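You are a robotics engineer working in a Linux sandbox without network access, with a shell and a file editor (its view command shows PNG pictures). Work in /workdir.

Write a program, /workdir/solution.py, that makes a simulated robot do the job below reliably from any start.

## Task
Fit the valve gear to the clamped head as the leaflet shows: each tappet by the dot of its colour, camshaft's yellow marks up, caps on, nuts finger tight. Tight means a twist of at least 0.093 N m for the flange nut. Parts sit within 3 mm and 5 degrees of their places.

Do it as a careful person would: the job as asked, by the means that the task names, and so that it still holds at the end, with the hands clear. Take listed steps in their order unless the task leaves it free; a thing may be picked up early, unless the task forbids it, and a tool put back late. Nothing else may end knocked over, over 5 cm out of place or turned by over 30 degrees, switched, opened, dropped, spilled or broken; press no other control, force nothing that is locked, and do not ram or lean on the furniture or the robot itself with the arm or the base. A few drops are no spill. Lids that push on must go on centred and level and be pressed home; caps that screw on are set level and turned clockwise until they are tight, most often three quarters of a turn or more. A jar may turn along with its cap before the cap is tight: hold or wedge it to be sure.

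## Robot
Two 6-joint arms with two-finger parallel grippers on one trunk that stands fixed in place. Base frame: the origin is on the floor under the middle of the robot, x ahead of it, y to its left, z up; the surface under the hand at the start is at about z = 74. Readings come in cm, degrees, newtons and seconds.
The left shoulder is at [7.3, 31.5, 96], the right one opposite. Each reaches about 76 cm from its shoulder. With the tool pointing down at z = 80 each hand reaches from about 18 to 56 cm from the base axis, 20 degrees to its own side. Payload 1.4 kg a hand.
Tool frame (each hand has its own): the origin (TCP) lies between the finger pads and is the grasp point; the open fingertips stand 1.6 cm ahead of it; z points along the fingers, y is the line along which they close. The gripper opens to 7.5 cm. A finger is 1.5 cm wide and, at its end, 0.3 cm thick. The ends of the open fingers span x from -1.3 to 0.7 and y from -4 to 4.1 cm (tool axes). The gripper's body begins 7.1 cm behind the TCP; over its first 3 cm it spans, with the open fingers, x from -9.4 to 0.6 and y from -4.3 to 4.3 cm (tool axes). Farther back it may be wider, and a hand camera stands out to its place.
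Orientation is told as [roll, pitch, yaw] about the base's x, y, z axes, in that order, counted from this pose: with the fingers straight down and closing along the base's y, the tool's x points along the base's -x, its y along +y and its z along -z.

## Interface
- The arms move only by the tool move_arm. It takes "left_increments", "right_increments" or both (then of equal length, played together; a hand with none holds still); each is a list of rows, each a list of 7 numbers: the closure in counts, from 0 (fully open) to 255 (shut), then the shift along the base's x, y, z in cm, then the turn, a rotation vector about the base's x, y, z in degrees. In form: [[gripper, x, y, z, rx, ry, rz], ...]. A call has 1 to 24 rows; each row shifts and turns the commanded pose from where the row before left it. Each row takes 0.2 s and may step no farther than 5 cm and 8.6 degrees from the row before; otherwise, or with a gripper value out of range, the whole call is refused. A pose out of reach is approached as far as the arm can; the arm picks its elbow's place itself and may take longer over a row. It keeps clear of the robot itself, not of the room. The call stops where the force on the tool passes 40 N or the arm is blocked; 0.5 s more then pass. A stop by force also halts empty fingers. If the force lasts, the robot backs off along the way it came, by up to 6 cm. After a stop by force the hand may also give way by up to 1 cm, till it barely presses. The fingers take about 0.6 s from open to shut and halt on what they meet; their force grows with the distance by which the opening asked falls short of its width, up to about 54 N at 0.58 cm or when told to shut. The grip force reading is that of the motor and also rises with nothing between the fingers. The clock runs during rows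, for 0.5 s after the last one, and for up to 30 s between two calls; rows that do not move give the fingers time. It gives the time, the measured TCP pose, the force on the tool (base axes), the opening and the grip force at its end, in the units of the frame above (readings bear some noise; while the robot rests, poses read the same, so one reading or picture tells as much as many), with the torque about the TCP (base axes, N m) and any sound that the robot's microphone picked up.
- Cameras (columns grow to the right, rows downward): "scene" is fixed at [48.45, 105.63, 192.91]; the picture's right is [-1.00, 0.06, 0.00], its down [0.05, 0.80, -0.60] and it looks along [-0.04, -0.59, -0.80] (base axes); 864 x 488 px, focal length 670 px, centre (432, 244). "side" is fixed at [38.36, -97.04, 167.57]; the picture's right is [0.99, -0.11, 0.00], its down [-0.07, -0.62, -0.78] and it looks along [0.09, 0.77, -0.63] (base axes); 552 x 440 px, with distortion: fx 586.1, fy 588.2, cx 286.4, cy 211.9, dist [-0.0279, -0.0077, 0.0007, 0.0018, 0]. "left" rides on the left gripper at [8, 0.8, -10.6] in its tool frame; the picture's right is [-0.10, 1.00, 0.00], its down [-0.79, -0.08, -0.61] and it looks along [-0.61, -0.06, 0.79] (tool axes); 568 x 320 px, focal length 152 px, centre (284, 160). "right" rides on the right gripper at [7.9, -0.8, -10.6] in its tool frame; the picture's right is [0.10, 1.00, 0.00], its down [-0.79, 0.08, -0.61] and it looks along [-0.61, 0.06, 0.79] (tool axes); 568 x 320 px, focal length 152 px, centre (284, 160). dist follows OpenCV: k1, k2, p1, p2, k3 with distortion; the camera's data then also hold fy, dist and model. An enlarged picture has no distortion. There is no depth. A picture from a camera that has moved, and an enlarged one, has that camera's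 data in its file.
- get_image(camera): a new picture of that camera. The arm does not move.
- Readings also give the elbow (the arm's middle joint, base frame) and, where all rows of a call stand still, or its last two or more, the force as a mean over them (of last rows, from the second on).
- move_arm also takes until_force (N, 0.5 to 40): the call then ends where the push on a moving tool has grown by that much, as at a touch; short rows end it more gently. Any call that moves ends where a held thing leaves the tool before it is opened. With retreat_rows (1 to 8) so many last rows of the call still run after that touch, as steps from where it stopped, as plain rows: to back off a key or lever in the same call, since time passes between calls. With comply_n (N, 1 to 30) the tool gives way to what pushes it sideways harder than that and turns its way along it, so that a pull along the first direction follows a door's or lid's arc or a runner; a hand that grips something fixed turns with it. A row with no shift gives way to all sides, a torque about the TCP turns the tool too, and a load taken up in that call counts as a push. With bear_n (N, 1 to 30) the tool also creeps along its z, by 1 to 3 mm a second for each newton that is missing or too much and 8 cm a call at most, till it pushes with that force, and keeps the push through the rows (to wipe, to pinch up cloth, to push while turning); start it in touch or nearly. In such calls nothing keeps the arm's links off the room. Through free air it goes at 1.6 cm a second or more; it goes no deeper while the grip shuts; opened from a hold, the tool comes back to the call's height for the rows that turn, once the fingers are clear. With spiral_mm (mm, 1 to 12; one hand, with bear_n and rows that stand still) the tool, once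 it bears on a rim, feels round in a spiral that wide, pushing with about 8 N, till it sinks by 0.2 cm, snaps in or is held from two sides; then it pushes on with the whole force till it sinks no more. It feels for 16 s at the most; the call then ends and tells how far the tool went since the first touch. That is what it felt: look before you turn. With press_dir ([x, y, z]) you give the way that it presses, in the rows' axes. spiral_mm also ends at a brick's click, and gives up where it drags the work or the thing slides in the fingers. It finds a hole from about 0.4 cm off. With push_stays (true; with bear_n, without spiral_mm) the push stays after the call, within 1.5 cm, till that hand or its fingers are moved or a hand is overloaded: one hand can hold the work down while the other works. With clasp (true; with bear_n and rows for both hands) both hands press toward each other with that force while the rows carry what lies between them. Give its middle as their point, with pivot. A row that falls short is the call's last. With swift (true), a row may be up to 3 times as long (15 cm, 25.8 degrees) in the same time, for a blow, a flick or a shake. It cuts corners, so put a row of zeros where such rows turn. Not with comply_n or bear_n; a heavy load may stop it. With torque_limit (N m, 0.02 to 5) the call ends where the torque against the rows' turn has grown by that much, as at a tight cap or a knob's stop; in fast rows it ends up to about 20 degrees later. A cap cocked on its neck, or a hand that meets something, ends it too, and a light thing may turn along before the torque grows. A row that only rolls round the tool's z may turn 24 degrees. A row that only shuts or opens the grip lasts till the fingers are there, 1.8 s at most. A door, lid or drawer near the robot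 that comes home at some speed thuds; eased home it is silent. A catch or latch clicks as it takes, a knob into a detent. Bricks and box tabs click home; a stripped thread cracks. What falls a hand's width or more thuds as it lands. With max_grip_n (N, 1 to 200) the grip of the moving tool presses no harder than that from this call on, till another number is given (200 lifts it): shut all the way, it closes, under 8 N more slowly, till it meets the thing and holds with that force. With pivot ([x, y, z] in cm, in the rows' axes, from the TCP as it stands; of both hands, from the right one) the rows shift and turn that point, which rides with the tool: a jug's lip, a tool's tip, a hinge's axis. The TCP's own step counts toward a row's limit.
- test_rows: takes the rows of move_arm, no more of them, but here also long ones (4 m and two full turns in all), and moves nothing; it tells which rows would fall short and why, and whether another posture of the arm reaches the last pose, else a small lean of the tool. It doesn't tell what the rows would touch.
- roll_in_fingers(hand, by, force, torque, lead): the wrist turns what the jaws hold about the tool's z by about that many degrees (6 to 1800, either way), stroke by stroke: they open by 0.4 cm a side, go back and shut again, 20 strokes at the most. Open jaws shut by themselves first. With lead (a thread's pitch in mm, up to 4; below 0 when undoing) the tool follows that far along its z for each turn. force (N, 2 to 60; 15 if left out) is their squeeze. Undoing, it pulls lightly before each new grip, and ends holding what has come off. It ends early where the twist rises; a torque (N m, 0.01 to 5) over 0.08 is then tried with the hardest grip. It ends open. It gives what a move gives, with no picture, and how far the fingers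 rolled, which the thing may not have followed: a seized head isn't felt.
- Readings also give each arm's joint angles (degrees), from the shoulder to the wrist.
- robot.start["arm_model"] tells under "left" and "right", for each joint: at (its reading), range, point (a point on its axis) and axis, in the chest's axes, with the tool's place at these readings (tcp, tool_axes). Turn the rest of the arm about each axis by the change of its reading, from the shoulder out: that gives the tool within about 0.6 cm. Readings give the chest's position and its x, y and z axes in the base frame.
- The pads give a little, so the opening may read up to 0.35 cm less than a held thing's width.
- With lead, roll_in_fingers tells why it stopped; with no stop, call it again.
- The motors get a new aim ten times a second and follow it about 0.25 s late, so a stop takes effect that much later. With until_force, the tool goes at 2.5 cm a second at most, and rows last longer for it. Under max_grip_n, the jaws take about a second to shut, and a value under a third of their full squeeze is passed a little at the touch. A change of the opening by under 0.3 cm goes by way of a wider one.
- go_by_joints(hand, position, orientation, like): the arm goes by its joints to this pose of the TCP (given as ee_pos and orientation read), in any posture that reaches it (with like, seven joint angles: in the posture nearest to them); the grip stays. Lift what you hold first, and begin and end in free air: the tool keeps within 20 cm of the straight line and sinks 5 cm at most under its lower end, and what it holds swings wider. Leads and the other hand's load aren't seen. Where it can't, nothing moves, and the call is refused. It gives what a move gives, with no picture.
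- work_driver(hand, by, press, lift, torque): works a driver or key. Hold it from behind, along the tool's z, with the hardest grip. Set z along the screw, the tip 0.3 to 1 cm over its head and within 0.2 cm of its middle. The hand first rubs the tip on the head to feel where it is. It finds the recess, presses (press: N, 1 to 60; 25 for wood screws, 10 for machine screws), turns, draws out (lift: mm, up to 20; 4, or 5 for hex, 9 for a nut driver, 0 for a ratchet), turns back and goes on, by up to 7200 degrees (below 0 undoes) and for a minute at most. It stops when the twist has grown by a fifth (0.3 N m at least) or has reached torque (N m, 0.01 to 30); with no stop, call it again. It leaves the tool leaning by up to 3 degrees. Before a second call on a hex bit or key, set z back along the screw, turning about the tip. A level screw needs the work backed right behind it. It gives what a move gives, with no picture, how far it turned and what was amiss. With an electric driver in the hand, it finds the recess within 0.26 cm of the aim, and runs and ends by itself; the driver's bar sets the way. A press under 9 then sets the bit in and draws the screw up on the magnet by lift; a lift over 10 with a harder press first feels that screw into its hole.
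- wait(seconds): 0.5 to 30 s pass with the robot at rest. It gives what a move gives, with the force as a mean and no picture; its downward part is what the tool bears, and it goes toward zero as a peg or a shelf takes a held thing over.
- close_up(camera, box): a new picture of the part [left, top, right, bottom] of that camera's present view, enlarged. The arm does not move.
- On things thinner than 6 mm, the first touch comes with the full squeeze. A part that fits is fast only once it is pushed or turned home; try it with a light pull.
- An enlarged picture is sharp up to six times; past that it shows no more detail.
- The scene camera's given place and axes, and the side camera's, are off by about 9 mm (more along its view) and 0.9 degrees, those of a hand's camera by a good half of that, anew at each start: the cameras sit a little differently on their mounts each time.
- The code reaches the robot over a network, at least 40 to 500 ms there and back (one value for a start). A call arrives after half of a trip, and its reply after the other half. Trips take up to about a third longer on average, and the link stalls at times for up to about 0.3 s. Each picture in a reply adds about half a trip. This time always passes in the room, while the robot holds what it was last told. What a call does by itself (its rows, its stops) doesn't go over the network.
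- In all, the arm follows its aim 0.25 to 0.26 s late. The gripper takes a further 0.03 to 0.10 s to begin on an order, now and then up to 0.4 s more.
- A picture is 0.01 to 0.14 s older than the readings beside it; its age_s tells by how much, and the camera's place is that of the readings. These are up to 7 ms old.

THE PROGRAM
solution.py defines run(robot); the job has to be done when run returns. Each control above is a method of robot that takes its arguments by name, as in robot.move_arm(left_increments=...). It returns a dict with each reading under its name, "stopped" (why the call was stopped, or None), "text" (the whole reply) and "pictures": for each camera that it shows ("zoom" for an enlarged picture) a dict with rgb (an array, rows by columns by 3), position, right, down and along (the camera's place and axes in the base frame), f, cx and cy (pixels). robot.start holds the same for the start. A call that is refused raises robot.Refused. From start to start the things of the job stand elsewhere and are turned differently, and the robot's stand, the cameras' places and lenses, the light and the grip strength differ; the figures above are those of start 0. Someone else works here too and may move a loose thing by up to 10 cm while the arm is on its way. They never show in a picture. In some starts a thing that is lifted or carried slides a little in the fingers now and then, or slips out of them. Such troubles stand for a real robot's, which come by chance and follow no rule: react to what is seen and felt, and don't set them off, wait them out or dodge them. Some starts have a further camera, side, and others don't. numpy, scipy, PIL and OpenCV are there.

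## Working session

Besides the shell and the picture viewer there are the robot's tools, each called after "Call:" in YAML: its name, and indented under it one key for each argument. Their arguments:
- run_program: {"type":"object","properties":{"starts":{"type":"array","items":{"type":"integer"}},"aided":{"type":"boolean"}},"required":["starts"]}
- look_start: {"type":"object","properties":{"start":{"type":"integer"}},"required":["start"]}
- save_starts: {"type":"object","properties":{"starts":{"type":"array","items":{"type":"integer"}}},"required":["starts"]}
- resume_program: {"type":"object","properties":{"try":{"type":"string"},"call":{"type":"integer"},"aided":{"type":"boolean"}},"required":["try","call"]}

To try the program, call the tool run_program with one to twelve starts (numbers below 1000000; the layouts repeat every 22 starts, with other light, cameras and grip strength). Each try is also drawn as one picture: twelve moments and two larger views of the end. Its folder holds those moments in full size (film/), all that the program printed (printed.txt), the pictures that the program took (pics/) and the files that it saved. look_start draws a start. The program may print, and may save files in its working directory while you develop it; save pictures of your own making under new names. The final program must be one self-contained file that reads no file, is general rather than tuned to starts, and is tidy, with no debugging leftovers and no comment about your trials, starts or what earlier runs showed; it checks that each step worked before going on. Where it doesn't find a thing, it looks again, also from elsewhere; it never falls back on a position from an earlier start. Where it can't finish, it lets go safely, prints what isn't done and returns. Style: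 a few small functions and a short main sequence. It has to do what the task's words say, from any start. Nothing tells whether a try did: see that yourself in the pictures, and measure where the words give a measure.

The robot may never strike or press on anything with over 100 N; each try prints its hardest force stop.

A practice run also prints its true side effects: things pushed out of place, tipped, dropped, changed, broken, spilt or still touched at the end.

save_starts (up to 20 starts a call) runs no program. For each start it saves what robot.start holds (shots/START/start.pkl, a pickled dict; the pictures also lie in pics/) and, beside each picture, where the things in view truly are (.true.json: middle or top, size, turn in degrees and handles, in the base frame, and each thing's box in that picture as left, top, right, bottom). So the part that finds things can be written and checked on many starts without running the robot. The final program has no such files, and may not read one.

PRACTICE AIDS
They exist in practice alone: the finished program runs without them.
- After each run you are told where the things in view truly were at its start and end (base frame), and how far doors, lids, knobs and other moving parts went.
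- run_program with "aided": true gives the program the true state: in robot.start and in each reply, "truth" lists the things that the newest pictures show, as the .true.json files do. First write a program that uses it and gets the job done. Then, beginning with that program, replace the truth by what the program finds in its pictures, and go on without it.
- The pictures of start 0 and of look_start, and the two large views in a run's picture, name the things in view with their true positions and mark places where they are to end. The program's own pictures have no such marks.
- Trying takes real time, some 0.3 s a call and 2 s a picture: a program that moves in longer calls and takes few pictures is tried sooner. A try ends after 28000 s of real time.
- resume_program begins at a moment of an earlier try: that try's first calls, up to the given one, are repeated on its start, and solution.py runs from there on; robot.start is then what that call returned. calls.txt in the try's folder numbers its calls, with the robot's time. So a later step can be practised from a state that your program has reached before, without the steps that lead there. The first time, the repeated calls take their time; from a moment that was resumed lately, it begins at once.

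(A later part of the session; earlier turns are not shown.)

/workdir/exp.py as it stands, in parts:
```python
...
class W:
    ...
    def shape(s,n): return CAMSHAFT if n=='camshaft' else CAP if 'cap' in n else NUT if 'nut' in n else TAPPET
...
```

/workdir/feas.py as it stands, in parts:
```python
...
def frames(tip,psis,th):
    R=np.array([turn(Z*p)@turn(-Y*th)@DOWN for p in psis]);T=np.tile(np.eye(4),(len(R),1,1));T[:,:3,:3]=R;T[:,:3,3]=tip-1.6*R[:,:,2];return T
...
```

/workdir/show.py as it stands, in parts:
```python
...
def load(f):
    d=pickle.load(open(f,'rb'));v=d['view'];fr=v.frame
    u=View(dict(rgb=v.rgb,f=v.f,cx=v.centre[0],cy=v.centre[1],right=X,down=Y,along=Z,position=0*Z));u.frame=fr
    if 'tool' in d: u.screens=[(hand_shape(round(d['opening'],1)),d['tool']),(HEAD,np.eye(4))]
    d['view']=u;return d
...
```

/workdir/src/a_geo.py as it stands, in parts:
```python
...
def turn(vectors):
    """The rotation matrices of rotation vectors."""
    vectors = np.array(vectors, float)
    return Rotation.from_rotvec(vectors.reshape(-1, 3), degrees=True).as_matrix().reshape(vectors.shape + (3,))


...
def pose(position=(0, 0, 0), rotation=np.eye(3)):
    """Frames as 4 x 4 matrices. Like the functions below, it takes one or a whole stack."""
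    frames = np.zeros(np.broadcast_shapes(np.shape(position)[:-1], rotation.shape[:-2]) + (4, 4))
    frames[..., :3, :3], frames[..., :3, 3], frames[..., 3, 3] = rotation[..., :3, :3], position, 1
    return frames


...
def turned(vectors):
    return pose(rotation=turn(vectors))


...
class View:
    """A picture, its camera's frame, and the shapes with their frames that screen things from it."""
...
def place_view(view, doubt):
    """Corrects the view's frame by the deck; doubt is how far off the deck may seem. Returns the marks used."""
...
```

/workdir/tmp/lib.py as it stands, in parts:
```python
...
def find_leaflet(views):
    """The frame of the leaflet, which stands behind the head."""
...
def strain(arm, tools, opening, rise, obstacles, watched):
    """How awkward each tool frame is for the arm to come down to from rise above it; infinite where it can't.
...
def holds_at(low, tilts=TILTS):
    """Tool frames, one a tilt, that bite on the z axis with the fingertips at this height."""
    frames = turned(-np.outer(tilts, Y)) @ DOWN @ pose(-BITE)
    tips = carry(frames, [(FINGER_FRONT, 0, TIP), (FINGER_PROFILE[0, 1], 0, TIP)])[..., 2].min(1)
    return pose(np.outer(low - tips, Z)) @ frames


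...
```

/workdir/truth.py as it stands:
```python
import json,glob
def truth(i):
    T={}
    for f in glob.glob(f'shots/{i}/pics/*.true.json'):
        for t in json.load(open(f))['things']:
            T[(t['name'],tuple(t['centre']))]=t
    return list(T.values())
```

View /workdir/tmp/m.png

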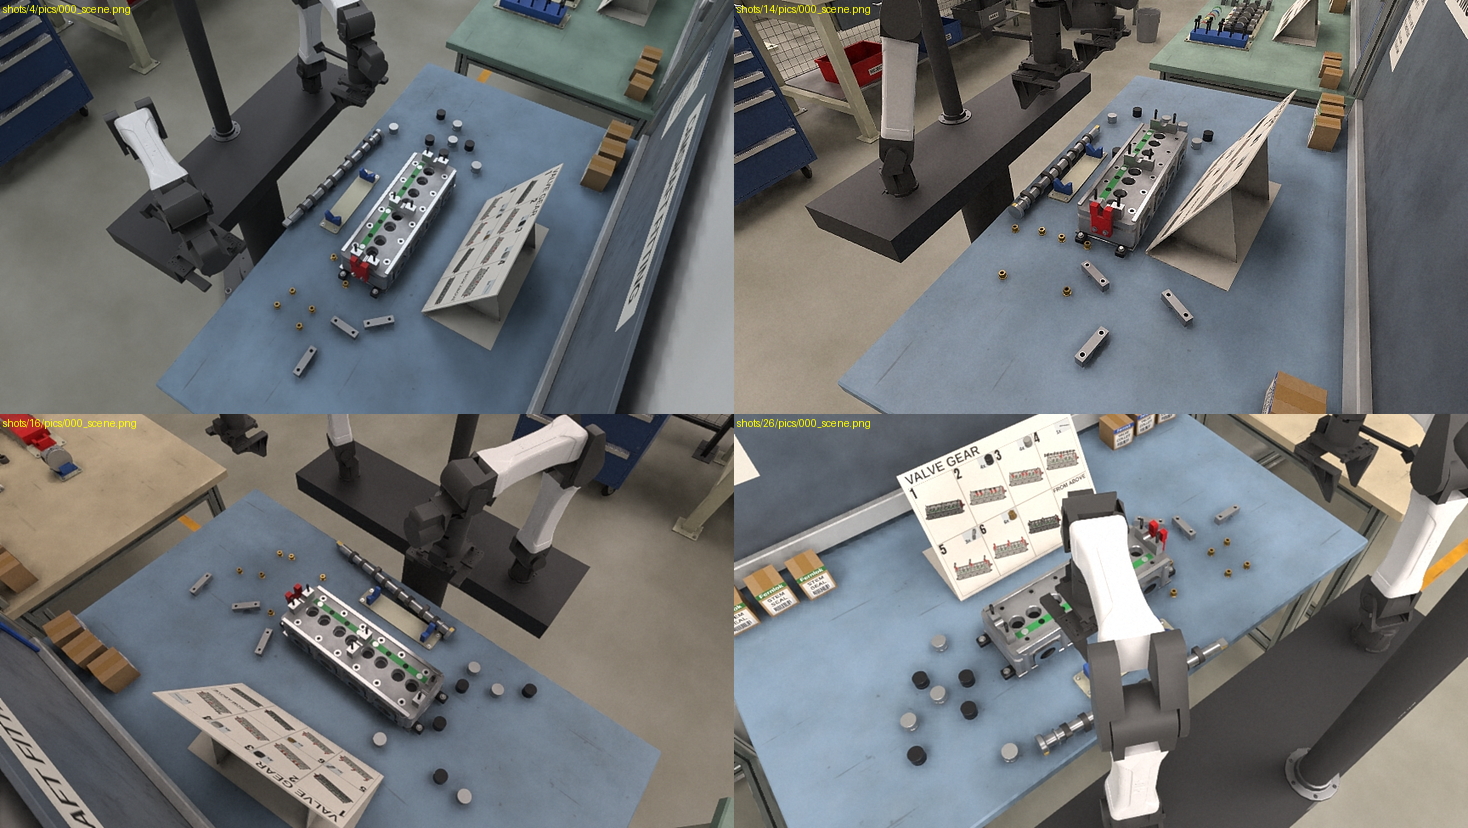

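```bash
cd /workdir && cat > layouts.py <<'E'
"""Development: the true layouts as world frames."""
from tmp.lib import *
from truth import truth
import pickle,os
np.set_printoptions(precision=2,suppress=True,linewidth=220)
I=np.eye(4)
HEADS={4:(53.5,5),14:(48.5,5),16:(48.5,10)}
class R: pass
def layout(i):
    T=truth(i);c=[t for t in T if t['name']=='camshaft'][0]
    H=np.array([*HEADS.get(i%22,(c['centre'][0]+17,c['centre'][1]+.7)),74.])
    r=R();r.start=pickle.load(open(f'/workdir/shots/{i}/start.pkl','rb'))
    f=f'/workdir/tmp/leaf{i}.pkl'
    if not os.path.exists(f):
        V=[View(r.start['pictures'][k]) for k in r.start['pictures'] if k in('scene','side')]
        for v in V: v.frame=pose(-H)@v.frame;place_view(v,4);v.screens=[(HEAD,I)]
        pickle.dump(find_leaflet(V[:1])[0],open(f,'wb'))
    P=[]
    for t in T:
        n=t['name'];p=np.array(t['centre'])-H
        if n=='camshaft': F=pose(p,turn(Z*(t['yaw']+90))@turn(Y*t['tilt']))@pose(.7*Y)
        else: F=pose(p*[1,1,0],turn(Z*(t['yaw']+90*('cap' in n))))
        P.append((n,F))
    return r,H,pickle.load(open(f,'rb')),P
E
cat > t10.py <<'E'
from layouts import *
import time
sh=lambda n: CAMSHAFT if n=='camshaft' else CAP if 'cap' in n else NUT if 'nut' in n else TAPPET
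Y48=turned(np.outer(np.arange(0,360,7.5),Z));Y2=Y48[::24];Y6=Y48[::8]
TH=holds_at(1.4);CH=np.vstack([pose(x*X)@holds_at(.8) for x in(0,-1.3,1.3,-2.6,2.6)]);NH=holds_at(.55)
def best(c,n=1): return ' -- ' if not np.isfinite(c.min()) else '%4.1f'%min(c.min(),99)
for i in range(22):
    t0=time.time()
    r,H,L,P=layout(i);arms=[Arm(r,k,H) for k in('left','right')]
    fixed=[(HEAD,I),(REST,pose(-17*X)),(TRUNK,pose(-H)),(LEAFLET,L)];ob=fixed+[(sh(n),F) for n,F in P]
    out=f'L{i} {H[:2]}\n  pick '
    for n,F in P:
        if n=='camshaft': continue
        S,Hd,w=(Y48,TH,4.7) if 'tap' in n else (Y2,CH,3.2) if 'cap' in n else (Y6,NH,2.8)
        o=ob if 'tap' in n else [x for x in ob if x[0] is not CAMSHAFT and x[0] is not TAPPET and (x[0] is not CAP or 'cap' in n)]
        c=np.array([strain(a,(F@S)[:,None]@Hd,w,3.5,o,F[:3,3]+.5*Z) for a in arms])
        out+=n.split()[-1][0]+best(c)+('' if c.min()<4 else str(F[:2,3].round()))+' '
    seated=[(TAPPET,pose([0,y,6.4])) for y in BORES]
    for a in arms:
        out+=f'\n  {a.side[0]} bores '
        for k,y in enumerate(BORES): out+=best(strain(a,(pose([0,y,6.9])@Y48)[:,None]@TH,3.7,3.5,fixed+seated[:k]+seated[k+1:],np.array([0,y,9.])))+' '
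        out+=' caps ';o=fixed+[(CAMSHAFT,pose(11*Z))]
        for y in sorted(PEDESTALS): out+=best(strain(a,(pose([0,y,12.4])@Y2)[:,None]@CH,2.4,3,o,np.array([0,y,14.])))+' '
        out+=' arcs ';o=o+[(CAP,pose([0,y,11])) for y in PEDESTALS]
        for st in sorted(STUDS,key=lambda s:s[::-1]):
            c=strain(a,(pose([*st,13])@Y48)[:,None]@NH,2.8,2,o+[(NUT,pose([*s,13])) for s in STUDS if s!=st],np.array([*st,14.2]))
            ok=np.isfinite(np.vstack([c,c]));run=np.zeros(ok.shape[1]);m=run
            for row in ok: run=(run+1)*row;m=np.maximum(m,run)
            out+='%4d'%(max(m.max()-1,0)*7.5)
    print(out,'%.0fs'%(time.time()-t0))
E
python3 t10.py
```

```text
L0 [53.5 15. ]
  pick t 0.4 t 0.3 t 0.6 t 0.3 t 0.8 t 0.4 t 1.2 t -- [13. 18.] c -- [  5. -29.] c 0.4 c 0.9 n 0.4 n 0.5 n 0.4 n 0.4 
  l bores  1.7  1.6  1.5  1.7  1.5  1.4  1.4  1.4  caps  1.1  0.5  0.5  arcs  120  82 202 142 225 150
  r bores  2.4  1.8  2.1  4.1  --   --   --   --   caps  0.7  --   --   arcs  150 112  45   0   0   0 2s
L1 [43.5  0. ]
  pick t 0.3 t 0.3 t 0.4 t 0.3 t 0.3 t 0.3 t 0.4 t 0.5 c 0.4 c 1.1 c 0.4 n 0.5 n 0.4 n 0.5 n 0.4 
  l bores  1.9  1.7  1.5  1.5  1.5  1.3  1.3  1.3  caps  --   0.5  0.4  arcs   82  45 232 150 240 225
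  r bores  1.3  1.3  1.3  1.5  1.5  1.5  1.7  1.9  caps  0.3  0.5  --   arcs  240 225 232 150  82  45 3s
L2 [38.5  0. ]
  pick t 0.4 t 0.5 t 0.8 t 0.3 t 0.3 t 0.4 t 0.3 t 0.3 c 0.4 c 0.4 c 0.4 n 0.5 n 0.5 n 0.6 n 0.4 
  l bores  1.7  1.6  1.4  1.4  1.5  1.3  1.3  1.3  caps  --   0.4  0.4  arcs  105  82 225 225 247 240
  r bores  1.3  1.3  1.3  1.5  1.4  1.4  1.6  1.7  caps  0.3  0.4  --   arcs  247 240 225 225 105  82 4s
L3 [ 43.5 -25. ]
  pick t 1.2 t 0.3 t 0.4 t 0.3 t 0.3 t 0.4 t 0.5 t 4.1[10. 16.] c 0.8 c 0.5 c -- [  4. -48.] n 0.6 n 0.4 n 0.5 n 0.5 
  l bores  --   --   --   --   3.5  2.1  1.8  1.7  caps  --   --   0.6  arcs    0   0   7   0 150 127
  r bores  1.3  1.3  1.3  1.3  1.3  1.3  1.3  1.3  caps  0.3  0.4  0.5  arcs  240 232 240 240 232 210 4s
L4 [53.5  5. ]
  pick t 0.3 t 0.3 t 0.4 t 0.4 t 0.4 t 0.3 t 0.5 t 0.8 c 0.8 c 0.4 c 0.4 n 1.3 n 1.0 n 0.4 n 0.5 
  l bores  2.2  2.0  1.8  --   1.7  1.5  1.4  1.4  caps  --   0.7  0.5  arcs   52   0 150 112 225 150
  r bores  1.6  1.5  1.7  2.2  --   2.3  --   --   caps  0.5  1.2  --   arcs  202 142 105  75   0   0 2s
L5 [43.5  5. ]
  pick t 0.4 t 0.3 t 0.3 t 0.3 t 0.5 t 0.3 t 1.1 t 0.4 c 0.4 c 0.4 c 0.6 n 0.5 n 0.4 n 0.6 n 0.4 
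  l bores  1.7  1.5  1.4  1.4  1.4  1.3  1.3  1.3  caps  1.4  0.4  0.4  arcs  120  82 232 202 240 240
  r bores  1.3  1.3  1.4  1.6  1.9  1.7  2.0  2.3  caps  0.4  0.6  --   arcs  240 232 150 135  22   0 3s
L6 [53.5  0. ]
  pick t 0.3 t 0.3 t 0.8 t 0.4 t 0.3 t 0.3 t 0.8 t 1.0 c 1.2 c 0.9 c 0.4 n 0.4 n 0.4 n 0.4 n 0.7 
  l bores  3.0  2.3  2.0  --   2.1  1.5  1.5  1.5  caps  --   0.8  0.5  arcs    0   0 127  97 225 142
  r bores  1.5  1.5  1.5  2.1  --   2.0  2.3  3.0  caps  0.5  0.8  --   arcs  225 142 127  97   0   0 2s
L7 [53.5  5. ]
  pick t 0.3 t 0.3 t -- [12. 12.] t 0.3 t 0.4 t 0.3 t 1.6 t 1.0 c 0.6 c -- [ 13. -39.] c 0.5 n 0.8 n 0.4 n 0.5 n 0.7 
  l bores  2.2  2.0  1.8  --   1.7  1.5  1.4  1.4  caps  --   0.7  0.5  arcs   52   0 150 112 225 150
  r bores  1.6  1.5  1.7  2.2  --   2.3  --   --   caps  0.5  1.2  --   arcs  202 142 105  75   0   0 2s
L8 [48.5  0. ]
  pick t 0.3 t 0.3 t 0.3 t 0.3 t 0.5 t 0.3 t 0.4 t 0.4 c -- [ 14. -26.] c 1.0 c 0.4 n 0.5 n 0.4 n 0.4 n 0.4 
  l bores  2.2  1.9  1.7  2.4  1.5  1.4  1.3  1.3  caps  --   0.6  0.4  arcs   45   0 150 127 225 225
  r bores  1.3  1.3  1.4  1.5  2.4  1.7  1.9  2.2  caps  0.4  0.6  --   arcs  225 225 150 127  45   0 3s
L9 [43.5  0. ]
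  pick t 0.9 t 0.3 t 0.3 t 0.3 t 0.3 t 0.3 t 0.3 t 0.4 c 0.4 c 0.5 c 0.4 n 0.5 n 0.5 n 0.5 n 0.5 
  l bores  1.9  1.7  1.5  1.5  1.5  1.3  1.3  1.3  caps  --   0.5  0.4  arcs   82  45 232 150 240 225
  r bores  1.3  1.3  1.3  1.5  1.5  1.5  1.7  1.9  caps  0.3  0.5  --   arcs  240 225 232 150  82  45 3s
L10 [58.5  0. ]
  pick t 0.4 t 0.3 t 0.4 t 0.4 t 0.3 t 0.3 t 1.4 t -- [ 8. 24.] c -- [  9. -28.] c -- [ 14. -45.] c 0.5 n 0.5 n 0.4 n 0.6 n 0.5 
  l bores  --   --   2.3  --   3.2  1.8  1.7  1.9  caps  --   1.2  0.6  arcs    0   0 105  60 150 112
  r bores  1.9  1.7  1.8  3.2  --   2.3  --   --   caps  0.6  1.2  --   arcs  150 112 105  60   0   0 2s
L11 [ 48.5 -20. ]
  pick t 0.3 t 0.3 t 0.4 t 0.3 t 0.3 t 0.3 t 0.4 t 0.7 c -- [ 18. -32.] c 0.7 c 0.7 n 0.5 n 0.6 n 0.4 n 0.8 
  l bores  --   --   --   --   3.5  2.1  1.8  1.9  caps  --   --   0.6  arcs    0   0  45   0 150 127
  r bores  1.3  1.3  1.3  1.3  1.4  1.3  1.4  1.5  caps  0.4  0.4  0.6  arcs  232 232 232 225 150 127 3s
L12 [48.5  0. ]
  pick t 0.9 t 0.3 t 0.3 t 0.3 t 0.3 t 0.3 t 0.4 t 1.1 c 1.0 c 0.5 c 0.4 n 0.7 n 0.5 n 0.4 n 0.8 
  l bores  2.2  1.9  1.7  2.4  1.5  1.4  1.3  1.3  caps  --   0.6  0.4  arcs   45   0 150 127 225 225
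  r bores  1.3  1.3  1.4  1.5  2.4  1.7  1.9  2.2  caps  0.4  0.6  --   arcs  225 225 150 127  45   0 3s
L13 [48.5 10. ]
  pick t 0.3 t 0.3 t 1.8 t 0.3 t 0.5 t 0.4 t 0.3 t 1.0 c 0.7 c 0.4 c 0.4 n 0.4 n 0.4 n 0.4 n 0.5 
  l bores  1.7  1.6  1.4  1.4  1.4  1.3  1.3  1.3  caps  1.2  0.4  0.4  arcs  120  82 232 157 240 225
  r bores  1.4  1.5  1.6  2.1  --   2.3  --   --   caps  0.4  1.2  --   arcs  225 157 120  82   0   0 2s
L14 [48.5  5. ]
  pick t 0.3 t 0.3 t 0.3 t 0.3 t 0.3 t 0.9 t 0.6 t 0.4 c 0.4 c 2.2 c -- [  9. -46.] n 0.5 n -- [ -3. -24.] n 0.7 n 0.4 
  l bores  1.9  1.7  1.6  1.5  1.4  1.3  1.3  1.3  caps  --   0.5  0.4  arcs   90  45 210 150 240 225
  r bores  1.4  1.4  1.5  1.7  --   1.9  2.3  --   caps  0.4  0.8  --   arcs  232 187 142 105   0   0 3s
L15 [53.5  5. ]
  pick t 0.3 t 0.3 t -- [10. 16.] t 0.3 t 0.5 t 0.4 t 0.4 t 1.3 c 1.6 c 1.6 c 0.4 n 0.4 n 1.5 n 0.4 n 0.7 
  l bores  2.2  2.0  1.8  --   1.7  1.5  1.4  1.4  caps  --   0.7  0.5  arcs   52   0 150 112 225 150
  r bores  1.6  1.5  1.7  2.2  --   2.3  --   --   caps  0.5  1.2  --   arcs  202 142 105  75   0   0 2s
L16 [48.5 10. ]
  pick t 0.3 t 0.3 t 0.4 t 0.3 t 0.7 t 0.3 t 0.6 t 1.3 c 1.0 c 0.5 c 0.5 n 0.4 n 0.5 n 0.4 n 0.5 
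  l bores  1.7  1.6  1.4  1.4  1.4  1.3  1.3  1.3  caps  1.2  0.4  0.4  arcs  120  82 232 157 240 225
  r bores  1.4  1.5  1.6  2.1  --   2.3  --   --   caps  0.4  1.2  --   arcs  225 157 120  82   0   0 3s
L17 [43.5 10. ]
  pick t 0.3 t 0.3 t 0.4 t 0.3 t 0.3 t 0.3 t 0.6 t 0.5 c 1.4 c 0.4 c 0.4 n 0.4 n 1.4 n 0.7 n 0.4 
  l bores  1.6  1.4  1.3  1.3  1.3  1.3  1.3  1.3  caps  0.9  0.4  0.4  arcs  142 120 240 232 240 240
  r bores  1.3  1.4  1.4  1.9  --   2.0  2.3  --   caps  0.4  0.9  --   arcs  240 232 142 105   0   0 3s
L18 [ 48.5 -20. ]
  pick t 0.8 t 0.3 t 0.4 t 0.3 t 0.5 t 0.3 t -- [26. 27.] t 0.7 c -- [ 12. -30.] c 0.5 c 0.7 n 1.1 n 0.8 n 0.5 n 0.5 
  l bores  --   --   --   --   3.5  2.1  1.8  1.9  caps  --   --   0.6  arcs    0   0  45   0 150 127
  r bores  1.3  1.3  1.3  1.3  1.4  1.3  1.4  1.5  caps  0.4  0.4  0.6  arcs  232 232 232 225 150 127 3s
L19 [48.5 20. ]
  pick t 0.3 t 0.3 t 0.4 t 1.1 t 0.4 t 0.3 t 1.4 t 0.8 c 0.7 c 1.3 c 0.4 n 0.4 n 0.5 n 0.4 n 1.2 
  l bores  1.5  1.4  1.3  1.4  1.3  1.3  1.3  1.3  caps  0.6  0.4  0.4  arcs  150 127 232 225 232 232
  r bores  2.4  1.8  2.1  3.5  --   --   --   --   caps  0.6  --   --   arcs  150 127  45   0   0   0 3s
L20 [43.5  5. ]
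  pick t 0.4 t 0.4 t 0.3 t 0.3 t 0.3 t 0.4 t 0.8 t 0.4 c 0.4 c 0.4 c 0.4 n -- [-13.  -9.] n 0.8 n 0.6 n 0.4 
  l bores  1.7  1.5  1.4  1.4  1.4  1.3  1.3  1.3  caps  1.4  0.4  0.4  arcs  120  82 232 202 240 240
  r bores  1.3  1.3  1.4  1.6  1.9  1.7  2.0  2.3  caps  0.4  0.6  --   arcs  240 232 150 135  22   0 3s
L21 [53.5 15. ]
  pick t 0.3 t 0.3 t 0.3 t 0.3 t 0.4 t 0.8 t 1.0 t 0.5 c -- [ 20. -24.] c -- [ 10. -26.] c 1.2 n 1.0 n 0.5 n 0.5 n 0.7 
  l bores  1.7  1.6  1.5  1.7  1.5  1.4  1.4  1.4  caps  1.1  0.5  0.5  arcs  120  82 202 142 225 150
  r bores  2.4  1.8  2.1  4.1  --   --   --   --   caps  0.7  --   --   arcs  150 112  45   0   0   0 2s
```

```bash
cd /workdir && ls && wc -l src/*.py *.py && cat src/a_geo.py
```

```text
__pycache__
base0.py
cal1.py
cal2.py
cal3.py
dev.py
dims.py
exp.py
exp_base.py
exp_cal.py
feas.py
fitarm.py
fitarm2.py
fitfinger.py
geo.py
harness.py
kin.py
lag.py
layouts.py
mont.py
pics
runs
shots
show.py
solution.py
src
start0
t1.py
t10.py
t2.py
t3.py
t4.py
t5.py
t6.py
t7.py
t8.py
t9.py
tmp
truth.py
viz.py
  244 src/a_geo.py
   49 src/b_kin.py
  182 src/c_shapes.py
  179 src/d_arm.py
   25 src/e_find.py
  106 src/f_plan.py
   21 base0.py
   59 cal1.py
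   16 cal2.py
   22 cal3.py
    5 dev.py
   22 dims.py
   91 exp.py
   24 exp_base.py
   59 exp_cal.py
   48 feas.py
   28 fitarm.py
   15 fitarm2.py
   58 fitfinger.py
   47 geo.py
   20 harness.py
   26 kin.py
   13 lag.py
   24 layouts.py
   14 mont.py
   14 show.py
   36 solution.py
   16 t1.py
   30 t10.py
   18 t2.py
   14 t3.py
   15 t4.py
   13 t5.py
   10 t6.py
   14 t7.py
   23 t8.py
   17 t9.py
    7 truth.py
   13 viz.py
 1637 total
"""Fits tappets, camshaft, caps and nuts to the clamped cylinder head.

Lengths are in cm and angles in degrees. The world frame is the head's own: its origin lies on the
bench under the head's middle, y runs along the bores away from the red fork, and z points up.
Every picture is placed in that frame by the dots and bolt holes on the head's deck.
"""
from functools import lru_cache
from itertools import product

import cv2
import numpy as np
from numpy.linalg import inv, norm
from scipy.optimize import least_squares
from scipy.spatial import ConvexHull
from scipy.spatial.transform import Rotation

# ---------------------------------------------------------------- dimensions

BENCH_IN_BASE = 74.0
DECK = 8.1
BORES = np.array([-16.0, -11.9, -6.7, -2.6, 2.6, 6.7, 11.9, 16.0])
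DOTS = np.array([(-3.0, y, DECK) for y in BORES])
BOLT_HOLES = np.array([(x, y, DECK) for x in (-4.8, 4.8) for y in (-16.6, -9.3, -3, 3, 9.3, 16.6)])
PEDESTALS = (0.0, -19.5, 19.5)
BEARING = DECK + 2.9
STUD_X, STUD_TOP = 2.7, DECK + 5.85
X, Y, Z = np.eye(3)


# ---------------------------------------------------------------- poses

def unit(v):
    return v / norm(v, axis=-1, keepdims=True)


def turn(vectors):
    """The rotation matrices of rotation vectors."""
    vectors = np.array(vectors, float)
    return Rotation.from_rotvec(vectors.reshape(-1, 3), degrees=True).as_matrix().reshape(vectors.shape + (3,))


def turn_of(frames):
    vectors = Rotation.from_matrix(frames[..., :3, :3].reshape(-1, 3, 3)).as_rotvec(degrees=True)
    return vectors.reshape(frames.shape[:-2] + (3,))


def pose(position=(0, 0, 0), rotation=np.eye(3)):
    """Frames as 4 x 4 matrices. Like the functions below, it takes one or a whole stack."""
    frames = np.zeros(np.broadcast_shapes(np.shape(position)[:-1], rotation.shape[:-2]) + (4, 4))
    frames[..., :3, :3], frames[..., :3, 3], frames[..., 3, 3] = rotation[..., :3, :3], position, 1
    return frames


def raised(frames, height):
    return pose(np.multiply.outer(height, Z)) @ frames


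def turned(vectors):
    return pose(rotation=turn(vectors))


def frame_of(step):
    """The frame of six numbers: a shift and a rotation vector."""
    return pose(step[..., :3], turn(step[..., 3:]))


def step_of(frames):
    return np.concatenate([frames[..., :3, 3], turn_of(frames)], -1)


def carry(frames, points):
    shifts = frames[:3, 3] if frames.ndim == 2 else frames[..., None, :3, 3]
    return np.asarray(points, float) @ np.swapaxes(frames[..., :3, :3], -1, -2) + shifts


def gap(a, b):
    """Distance and angle between frames."""
    step = step_of(inv(a) @ b)
    return norm(step[..., :3], axis=-1), norm(step[..., 3:], axis=-1)


def angle_between(a, b):
    return np.degrees(np.arccos(np.clip((unit(a) * unit(b)).sum(-1), -1, 1)))


def combinations(*values):
    """Every way to take one value from each list, a row each."""
    return np.stack(np.meshgrid(*values, indexing="ij"), -1).reshape(-1, len(values)).astype(float)


def spread(reach, step):
    return np.arange(-reach, reach + step / 2, step)


# ---------------------------------------------------------------- pictures

class View:
    """A picture, its camera's frame, and the shapes with their frames that screen things from it."""

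    def __init__(self, picture):
        self.rgb = picture["rgb"].astype(np.float32)
        self.f, self.centre = picture["f"], np.array([picture["cx"], picture["cy"]])
        self.size = np.array(self.rgb.shape[1::-1])
        u, _, v = np.linalg.svd(np.array([picture[axis] for axis in ("right", "down", "along")]).T)
        self.frame, self.screens = pose(picture["position"], u @ v), []
        shades = np.log(self.rgb + 20) @ np.float32([[0.33, 1.2, -0.7], [0.34, 0, 1.4], [0.33, -1.2, -0.7]])
        self.shades = {0: cv2.GaussianBlur(shades, (0, 0), 0.8)}

    @property
    def eye(self):
        return self.frame[:3, 3]

    def project(self, points, frame=None):
        local = carry(inv(self.frame if frame is None else frame), points)
        return self.centre + self.f * local[..., :2] / np.maximum(local[..., 2:], 1e-3)

    def at_height(self, pixels, height):
        flat = (np.asarray(pixels, float) - self.centre) / self.f
        rays = np.concatenate([flat, np.ones_like(flat[..., :1])], -1) @ self.frame[:3, :3].T
        return self.eye + rays * (height - self.eye[2]) / np.minimum(rays[..., 2:], -1e-3)

    def pixel_at(self, points):
        """The size of a pixel at about these points."""
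        return np.mean(np.abs((points - self.eye) @ self.frame[:3, 2])) / self.f

    def holds(self, pixels, border=3):
        return ((pixels > border) & (pixels < self.size - border)).all(-1)

    def shows(self, points, swell=0.08):
        shown = self.holds(self.project(points))
        for shape, frame in self.screens:
            shown[shown] = ~shape.hides(frame, self.eye, points[shown], swell)
        return shown

    def softened(self, length, points):
        """Brightness and hue, blurred by about this length at those points."""
        level = int(max(0, round(2 * np.log2(length / self.pixel_at(points)))))
        if level not in self.shades:
            self.shades[level] = cv2.GaussianBlur(self.shades[0], (0, 0), 0.8 * 2 ** (level / 2))
        return self.shades[level]

    def colours(self, pixels, image=None):
        """The colours at a two-dimensional array of pixel places."""
        places = np.clip(pixels - 0.5, -9, 9999).astype(np.float32)
        return cv2.remap(self.rgb if image is None else image, places, None, cv2.INTER_LINEAR,
                         borderMode=cv2.BORDER_REPLICATE)

    def plan(self, xs, ys, height, image=None):
        """The picture as it lies on a level plane, rows along x and columns along y."""
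        return self.colours(self.project(combinations(xs, ys, [height]).reshape(len(xs), len(ys), 3)), image)


def greenness(rgb):
    return (rgb[..., 1] - (rgb[..., 0] + rgb[..., 2]) / 2) / (rgb.sum(-1) / 3 + 25)


def peak(scores):
    """The place of a score map's highest value, to a fraction of a cell, and that value."""
    at = np.array(np.unravel_index(scores.argmax(), scores.shape))
    if (at == 0).any() or (at == np.array(scores.shape) - 1).any():
        return at.astype(float), 0.0
    top = scores[tuple(at)]
    before, after = (np.array([scores[tuple(at + way * step)] for step in np.eye(2, dtype=int)]) for way in (-1, 1))
    return at + 0.5 * (before - after) / np.minimum(before + after - 2 * top, -1e-9), top


# ---------------------------------------------------------------- placing a camera by the head

def disc_scores(view, cell, margin):
    """How much each spot of the deck looks like a bolt hole and like a dot, and the spots' x and y."""
    xs, ys = np.arange(-6 - margin, 6 + margin, cell), np.arange(-18 - margin, 18 + margin, cell)
    deck = view.plan(xs, ys, DECK)
    maps = []
    for image, radius, half, least in ((np.log(deck.max(-1) + 20), 0.5, 0.75, 0.06), (greenness(deck), 0.7, 0.8, 0.04)):
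        n = int(round(half / cell))
        distance = np.hypot(*np.mgrid[-n:n + 1, -n:n + 1]) * cell
        disc = np.clip((distance - radius) / 0.12, -0.5, 0.5).astype(np.float32)
        disc = (disc - disc.mean()) / disc.std() / disc.size
        box = (2 * n + 1,) * 2
        contrast = np.sqrt(np.maximum(cv2.blur(image ** 2, box) - cv2.blur(image, box) ** 2, least ** 2))
        maps.append(cv2.filter2D(image, -1, disc) / contrast)
    return maps, xs, ys


def deck_marks(view, reach, least):
    """The deck's discs found within reach of where the view expects them: their places and their pixels."""
    cell = 0.05 if reach < 0.5 else 0.1
    maps, xs, ys = disc_scores(view, cell, reach + 0.3)
    n = int(round(reach / cell))
    places, pixels = [], []
    for scores, discs in zip(maps, (BOLT_HOLES, DOTS)):
        for disc in discs:
            i, j = np.abs(xs - disc[0]).argmin() - n, np.abs(ys - disc[1]).argmin() - n
            at, score = peak(scores[i:i + 2 * n + 1, j:j + 2 * n + 1])
            pixel = view.project([xs[i] + at[0] * cell, ys[j] + at[1] * cell, DECK])
            if score > least and view.holds(pixel, 4):
                places.append(disc)
                pixels.append(pixel)
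    return np.reshape(places, (-1, 3)), np.reshape(pixels, (-1, 2))


def slide_onto_deck(view, reach):
    """Shifts and swivels the view's camera to where the deck's discs match best."""
    cell = 0.1
    maps, xs, ys = disc_scores(view, cell, reach + 3)
    maps = [cv2.GaussianBlur(cv2.dilate(np.maximum(m - 0.5, 0), np.ones((7, 7))), (0, 0), 2) for m in maps]
    n, best = int(reach / cell), (-1,)
    for yaw in np.arange(-8, 8.1, 1.0):
        total = 0
        for scores, discs in zip(maps, (BOLT_HOLES, DOTS)):
            for x, y, _ in discs @ turn(yaw * Z).T:
                i, j = int(round((x - xs[0]) / cell)), int(round((y - ys[0]) / cell))
                total = total + scores[i - n:i + n + 1, j - n:j + n + 1]
        at = np.array(np.unravel_index(total.argmax(), total.shape))
        best = max(best, (total.max(), yaw, *((at - n) * cell)))
    view.frame = inv(pose([best[2], best[3], 0], turn(best[1] * Z))) @ view.frame


def place_view(view, doubt):
    """Corrects the view's frame by the deck; doubt is how far off the deck may seem. Returns the marks used."""
    guess = view.frame
    if doubt > 1:
        slide_onto_deck(view, doubt)
    slack = np.array([doubt] * 3 + [2 * doubt] * 3)
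    for reach, least, noise in ((0.9, 0.65, 0.15), (0.6, 0.7, 0.06), (0.3, 0.8, 0.02), (0.2, 0.8, 0.012))[doubt <= 1:]:
        places, pixels = deck_marks(view, reach, least)
        if len(places) < 4:
            break
        scale = norm(places - view.eye, axis=1, keepdims=True) / view.f

        so_far = step_of(inv(guess) @ view.frame)

        def misses(more):
            off = (view.project(places, guess @ frame_of(so_far + more)) - pixels) * scale / noise
            return np.r_[off.ravel(), (so_far + more) / slack]

        fit = least_squares(misses, np.zeros(6), loss="cauchy", f_scale=2)
        view.frame = guess @ frame_of(so_far + fit.x)
        good = norm(fit.fun[:-6].reshape(-1, 2), axis=1) < 5
    else:
        if good.sum() >= 5 and np.ptp(places[good, 0]) > 1:
            return places[good], pixels[good]
    view.frame = guess
    return None
```

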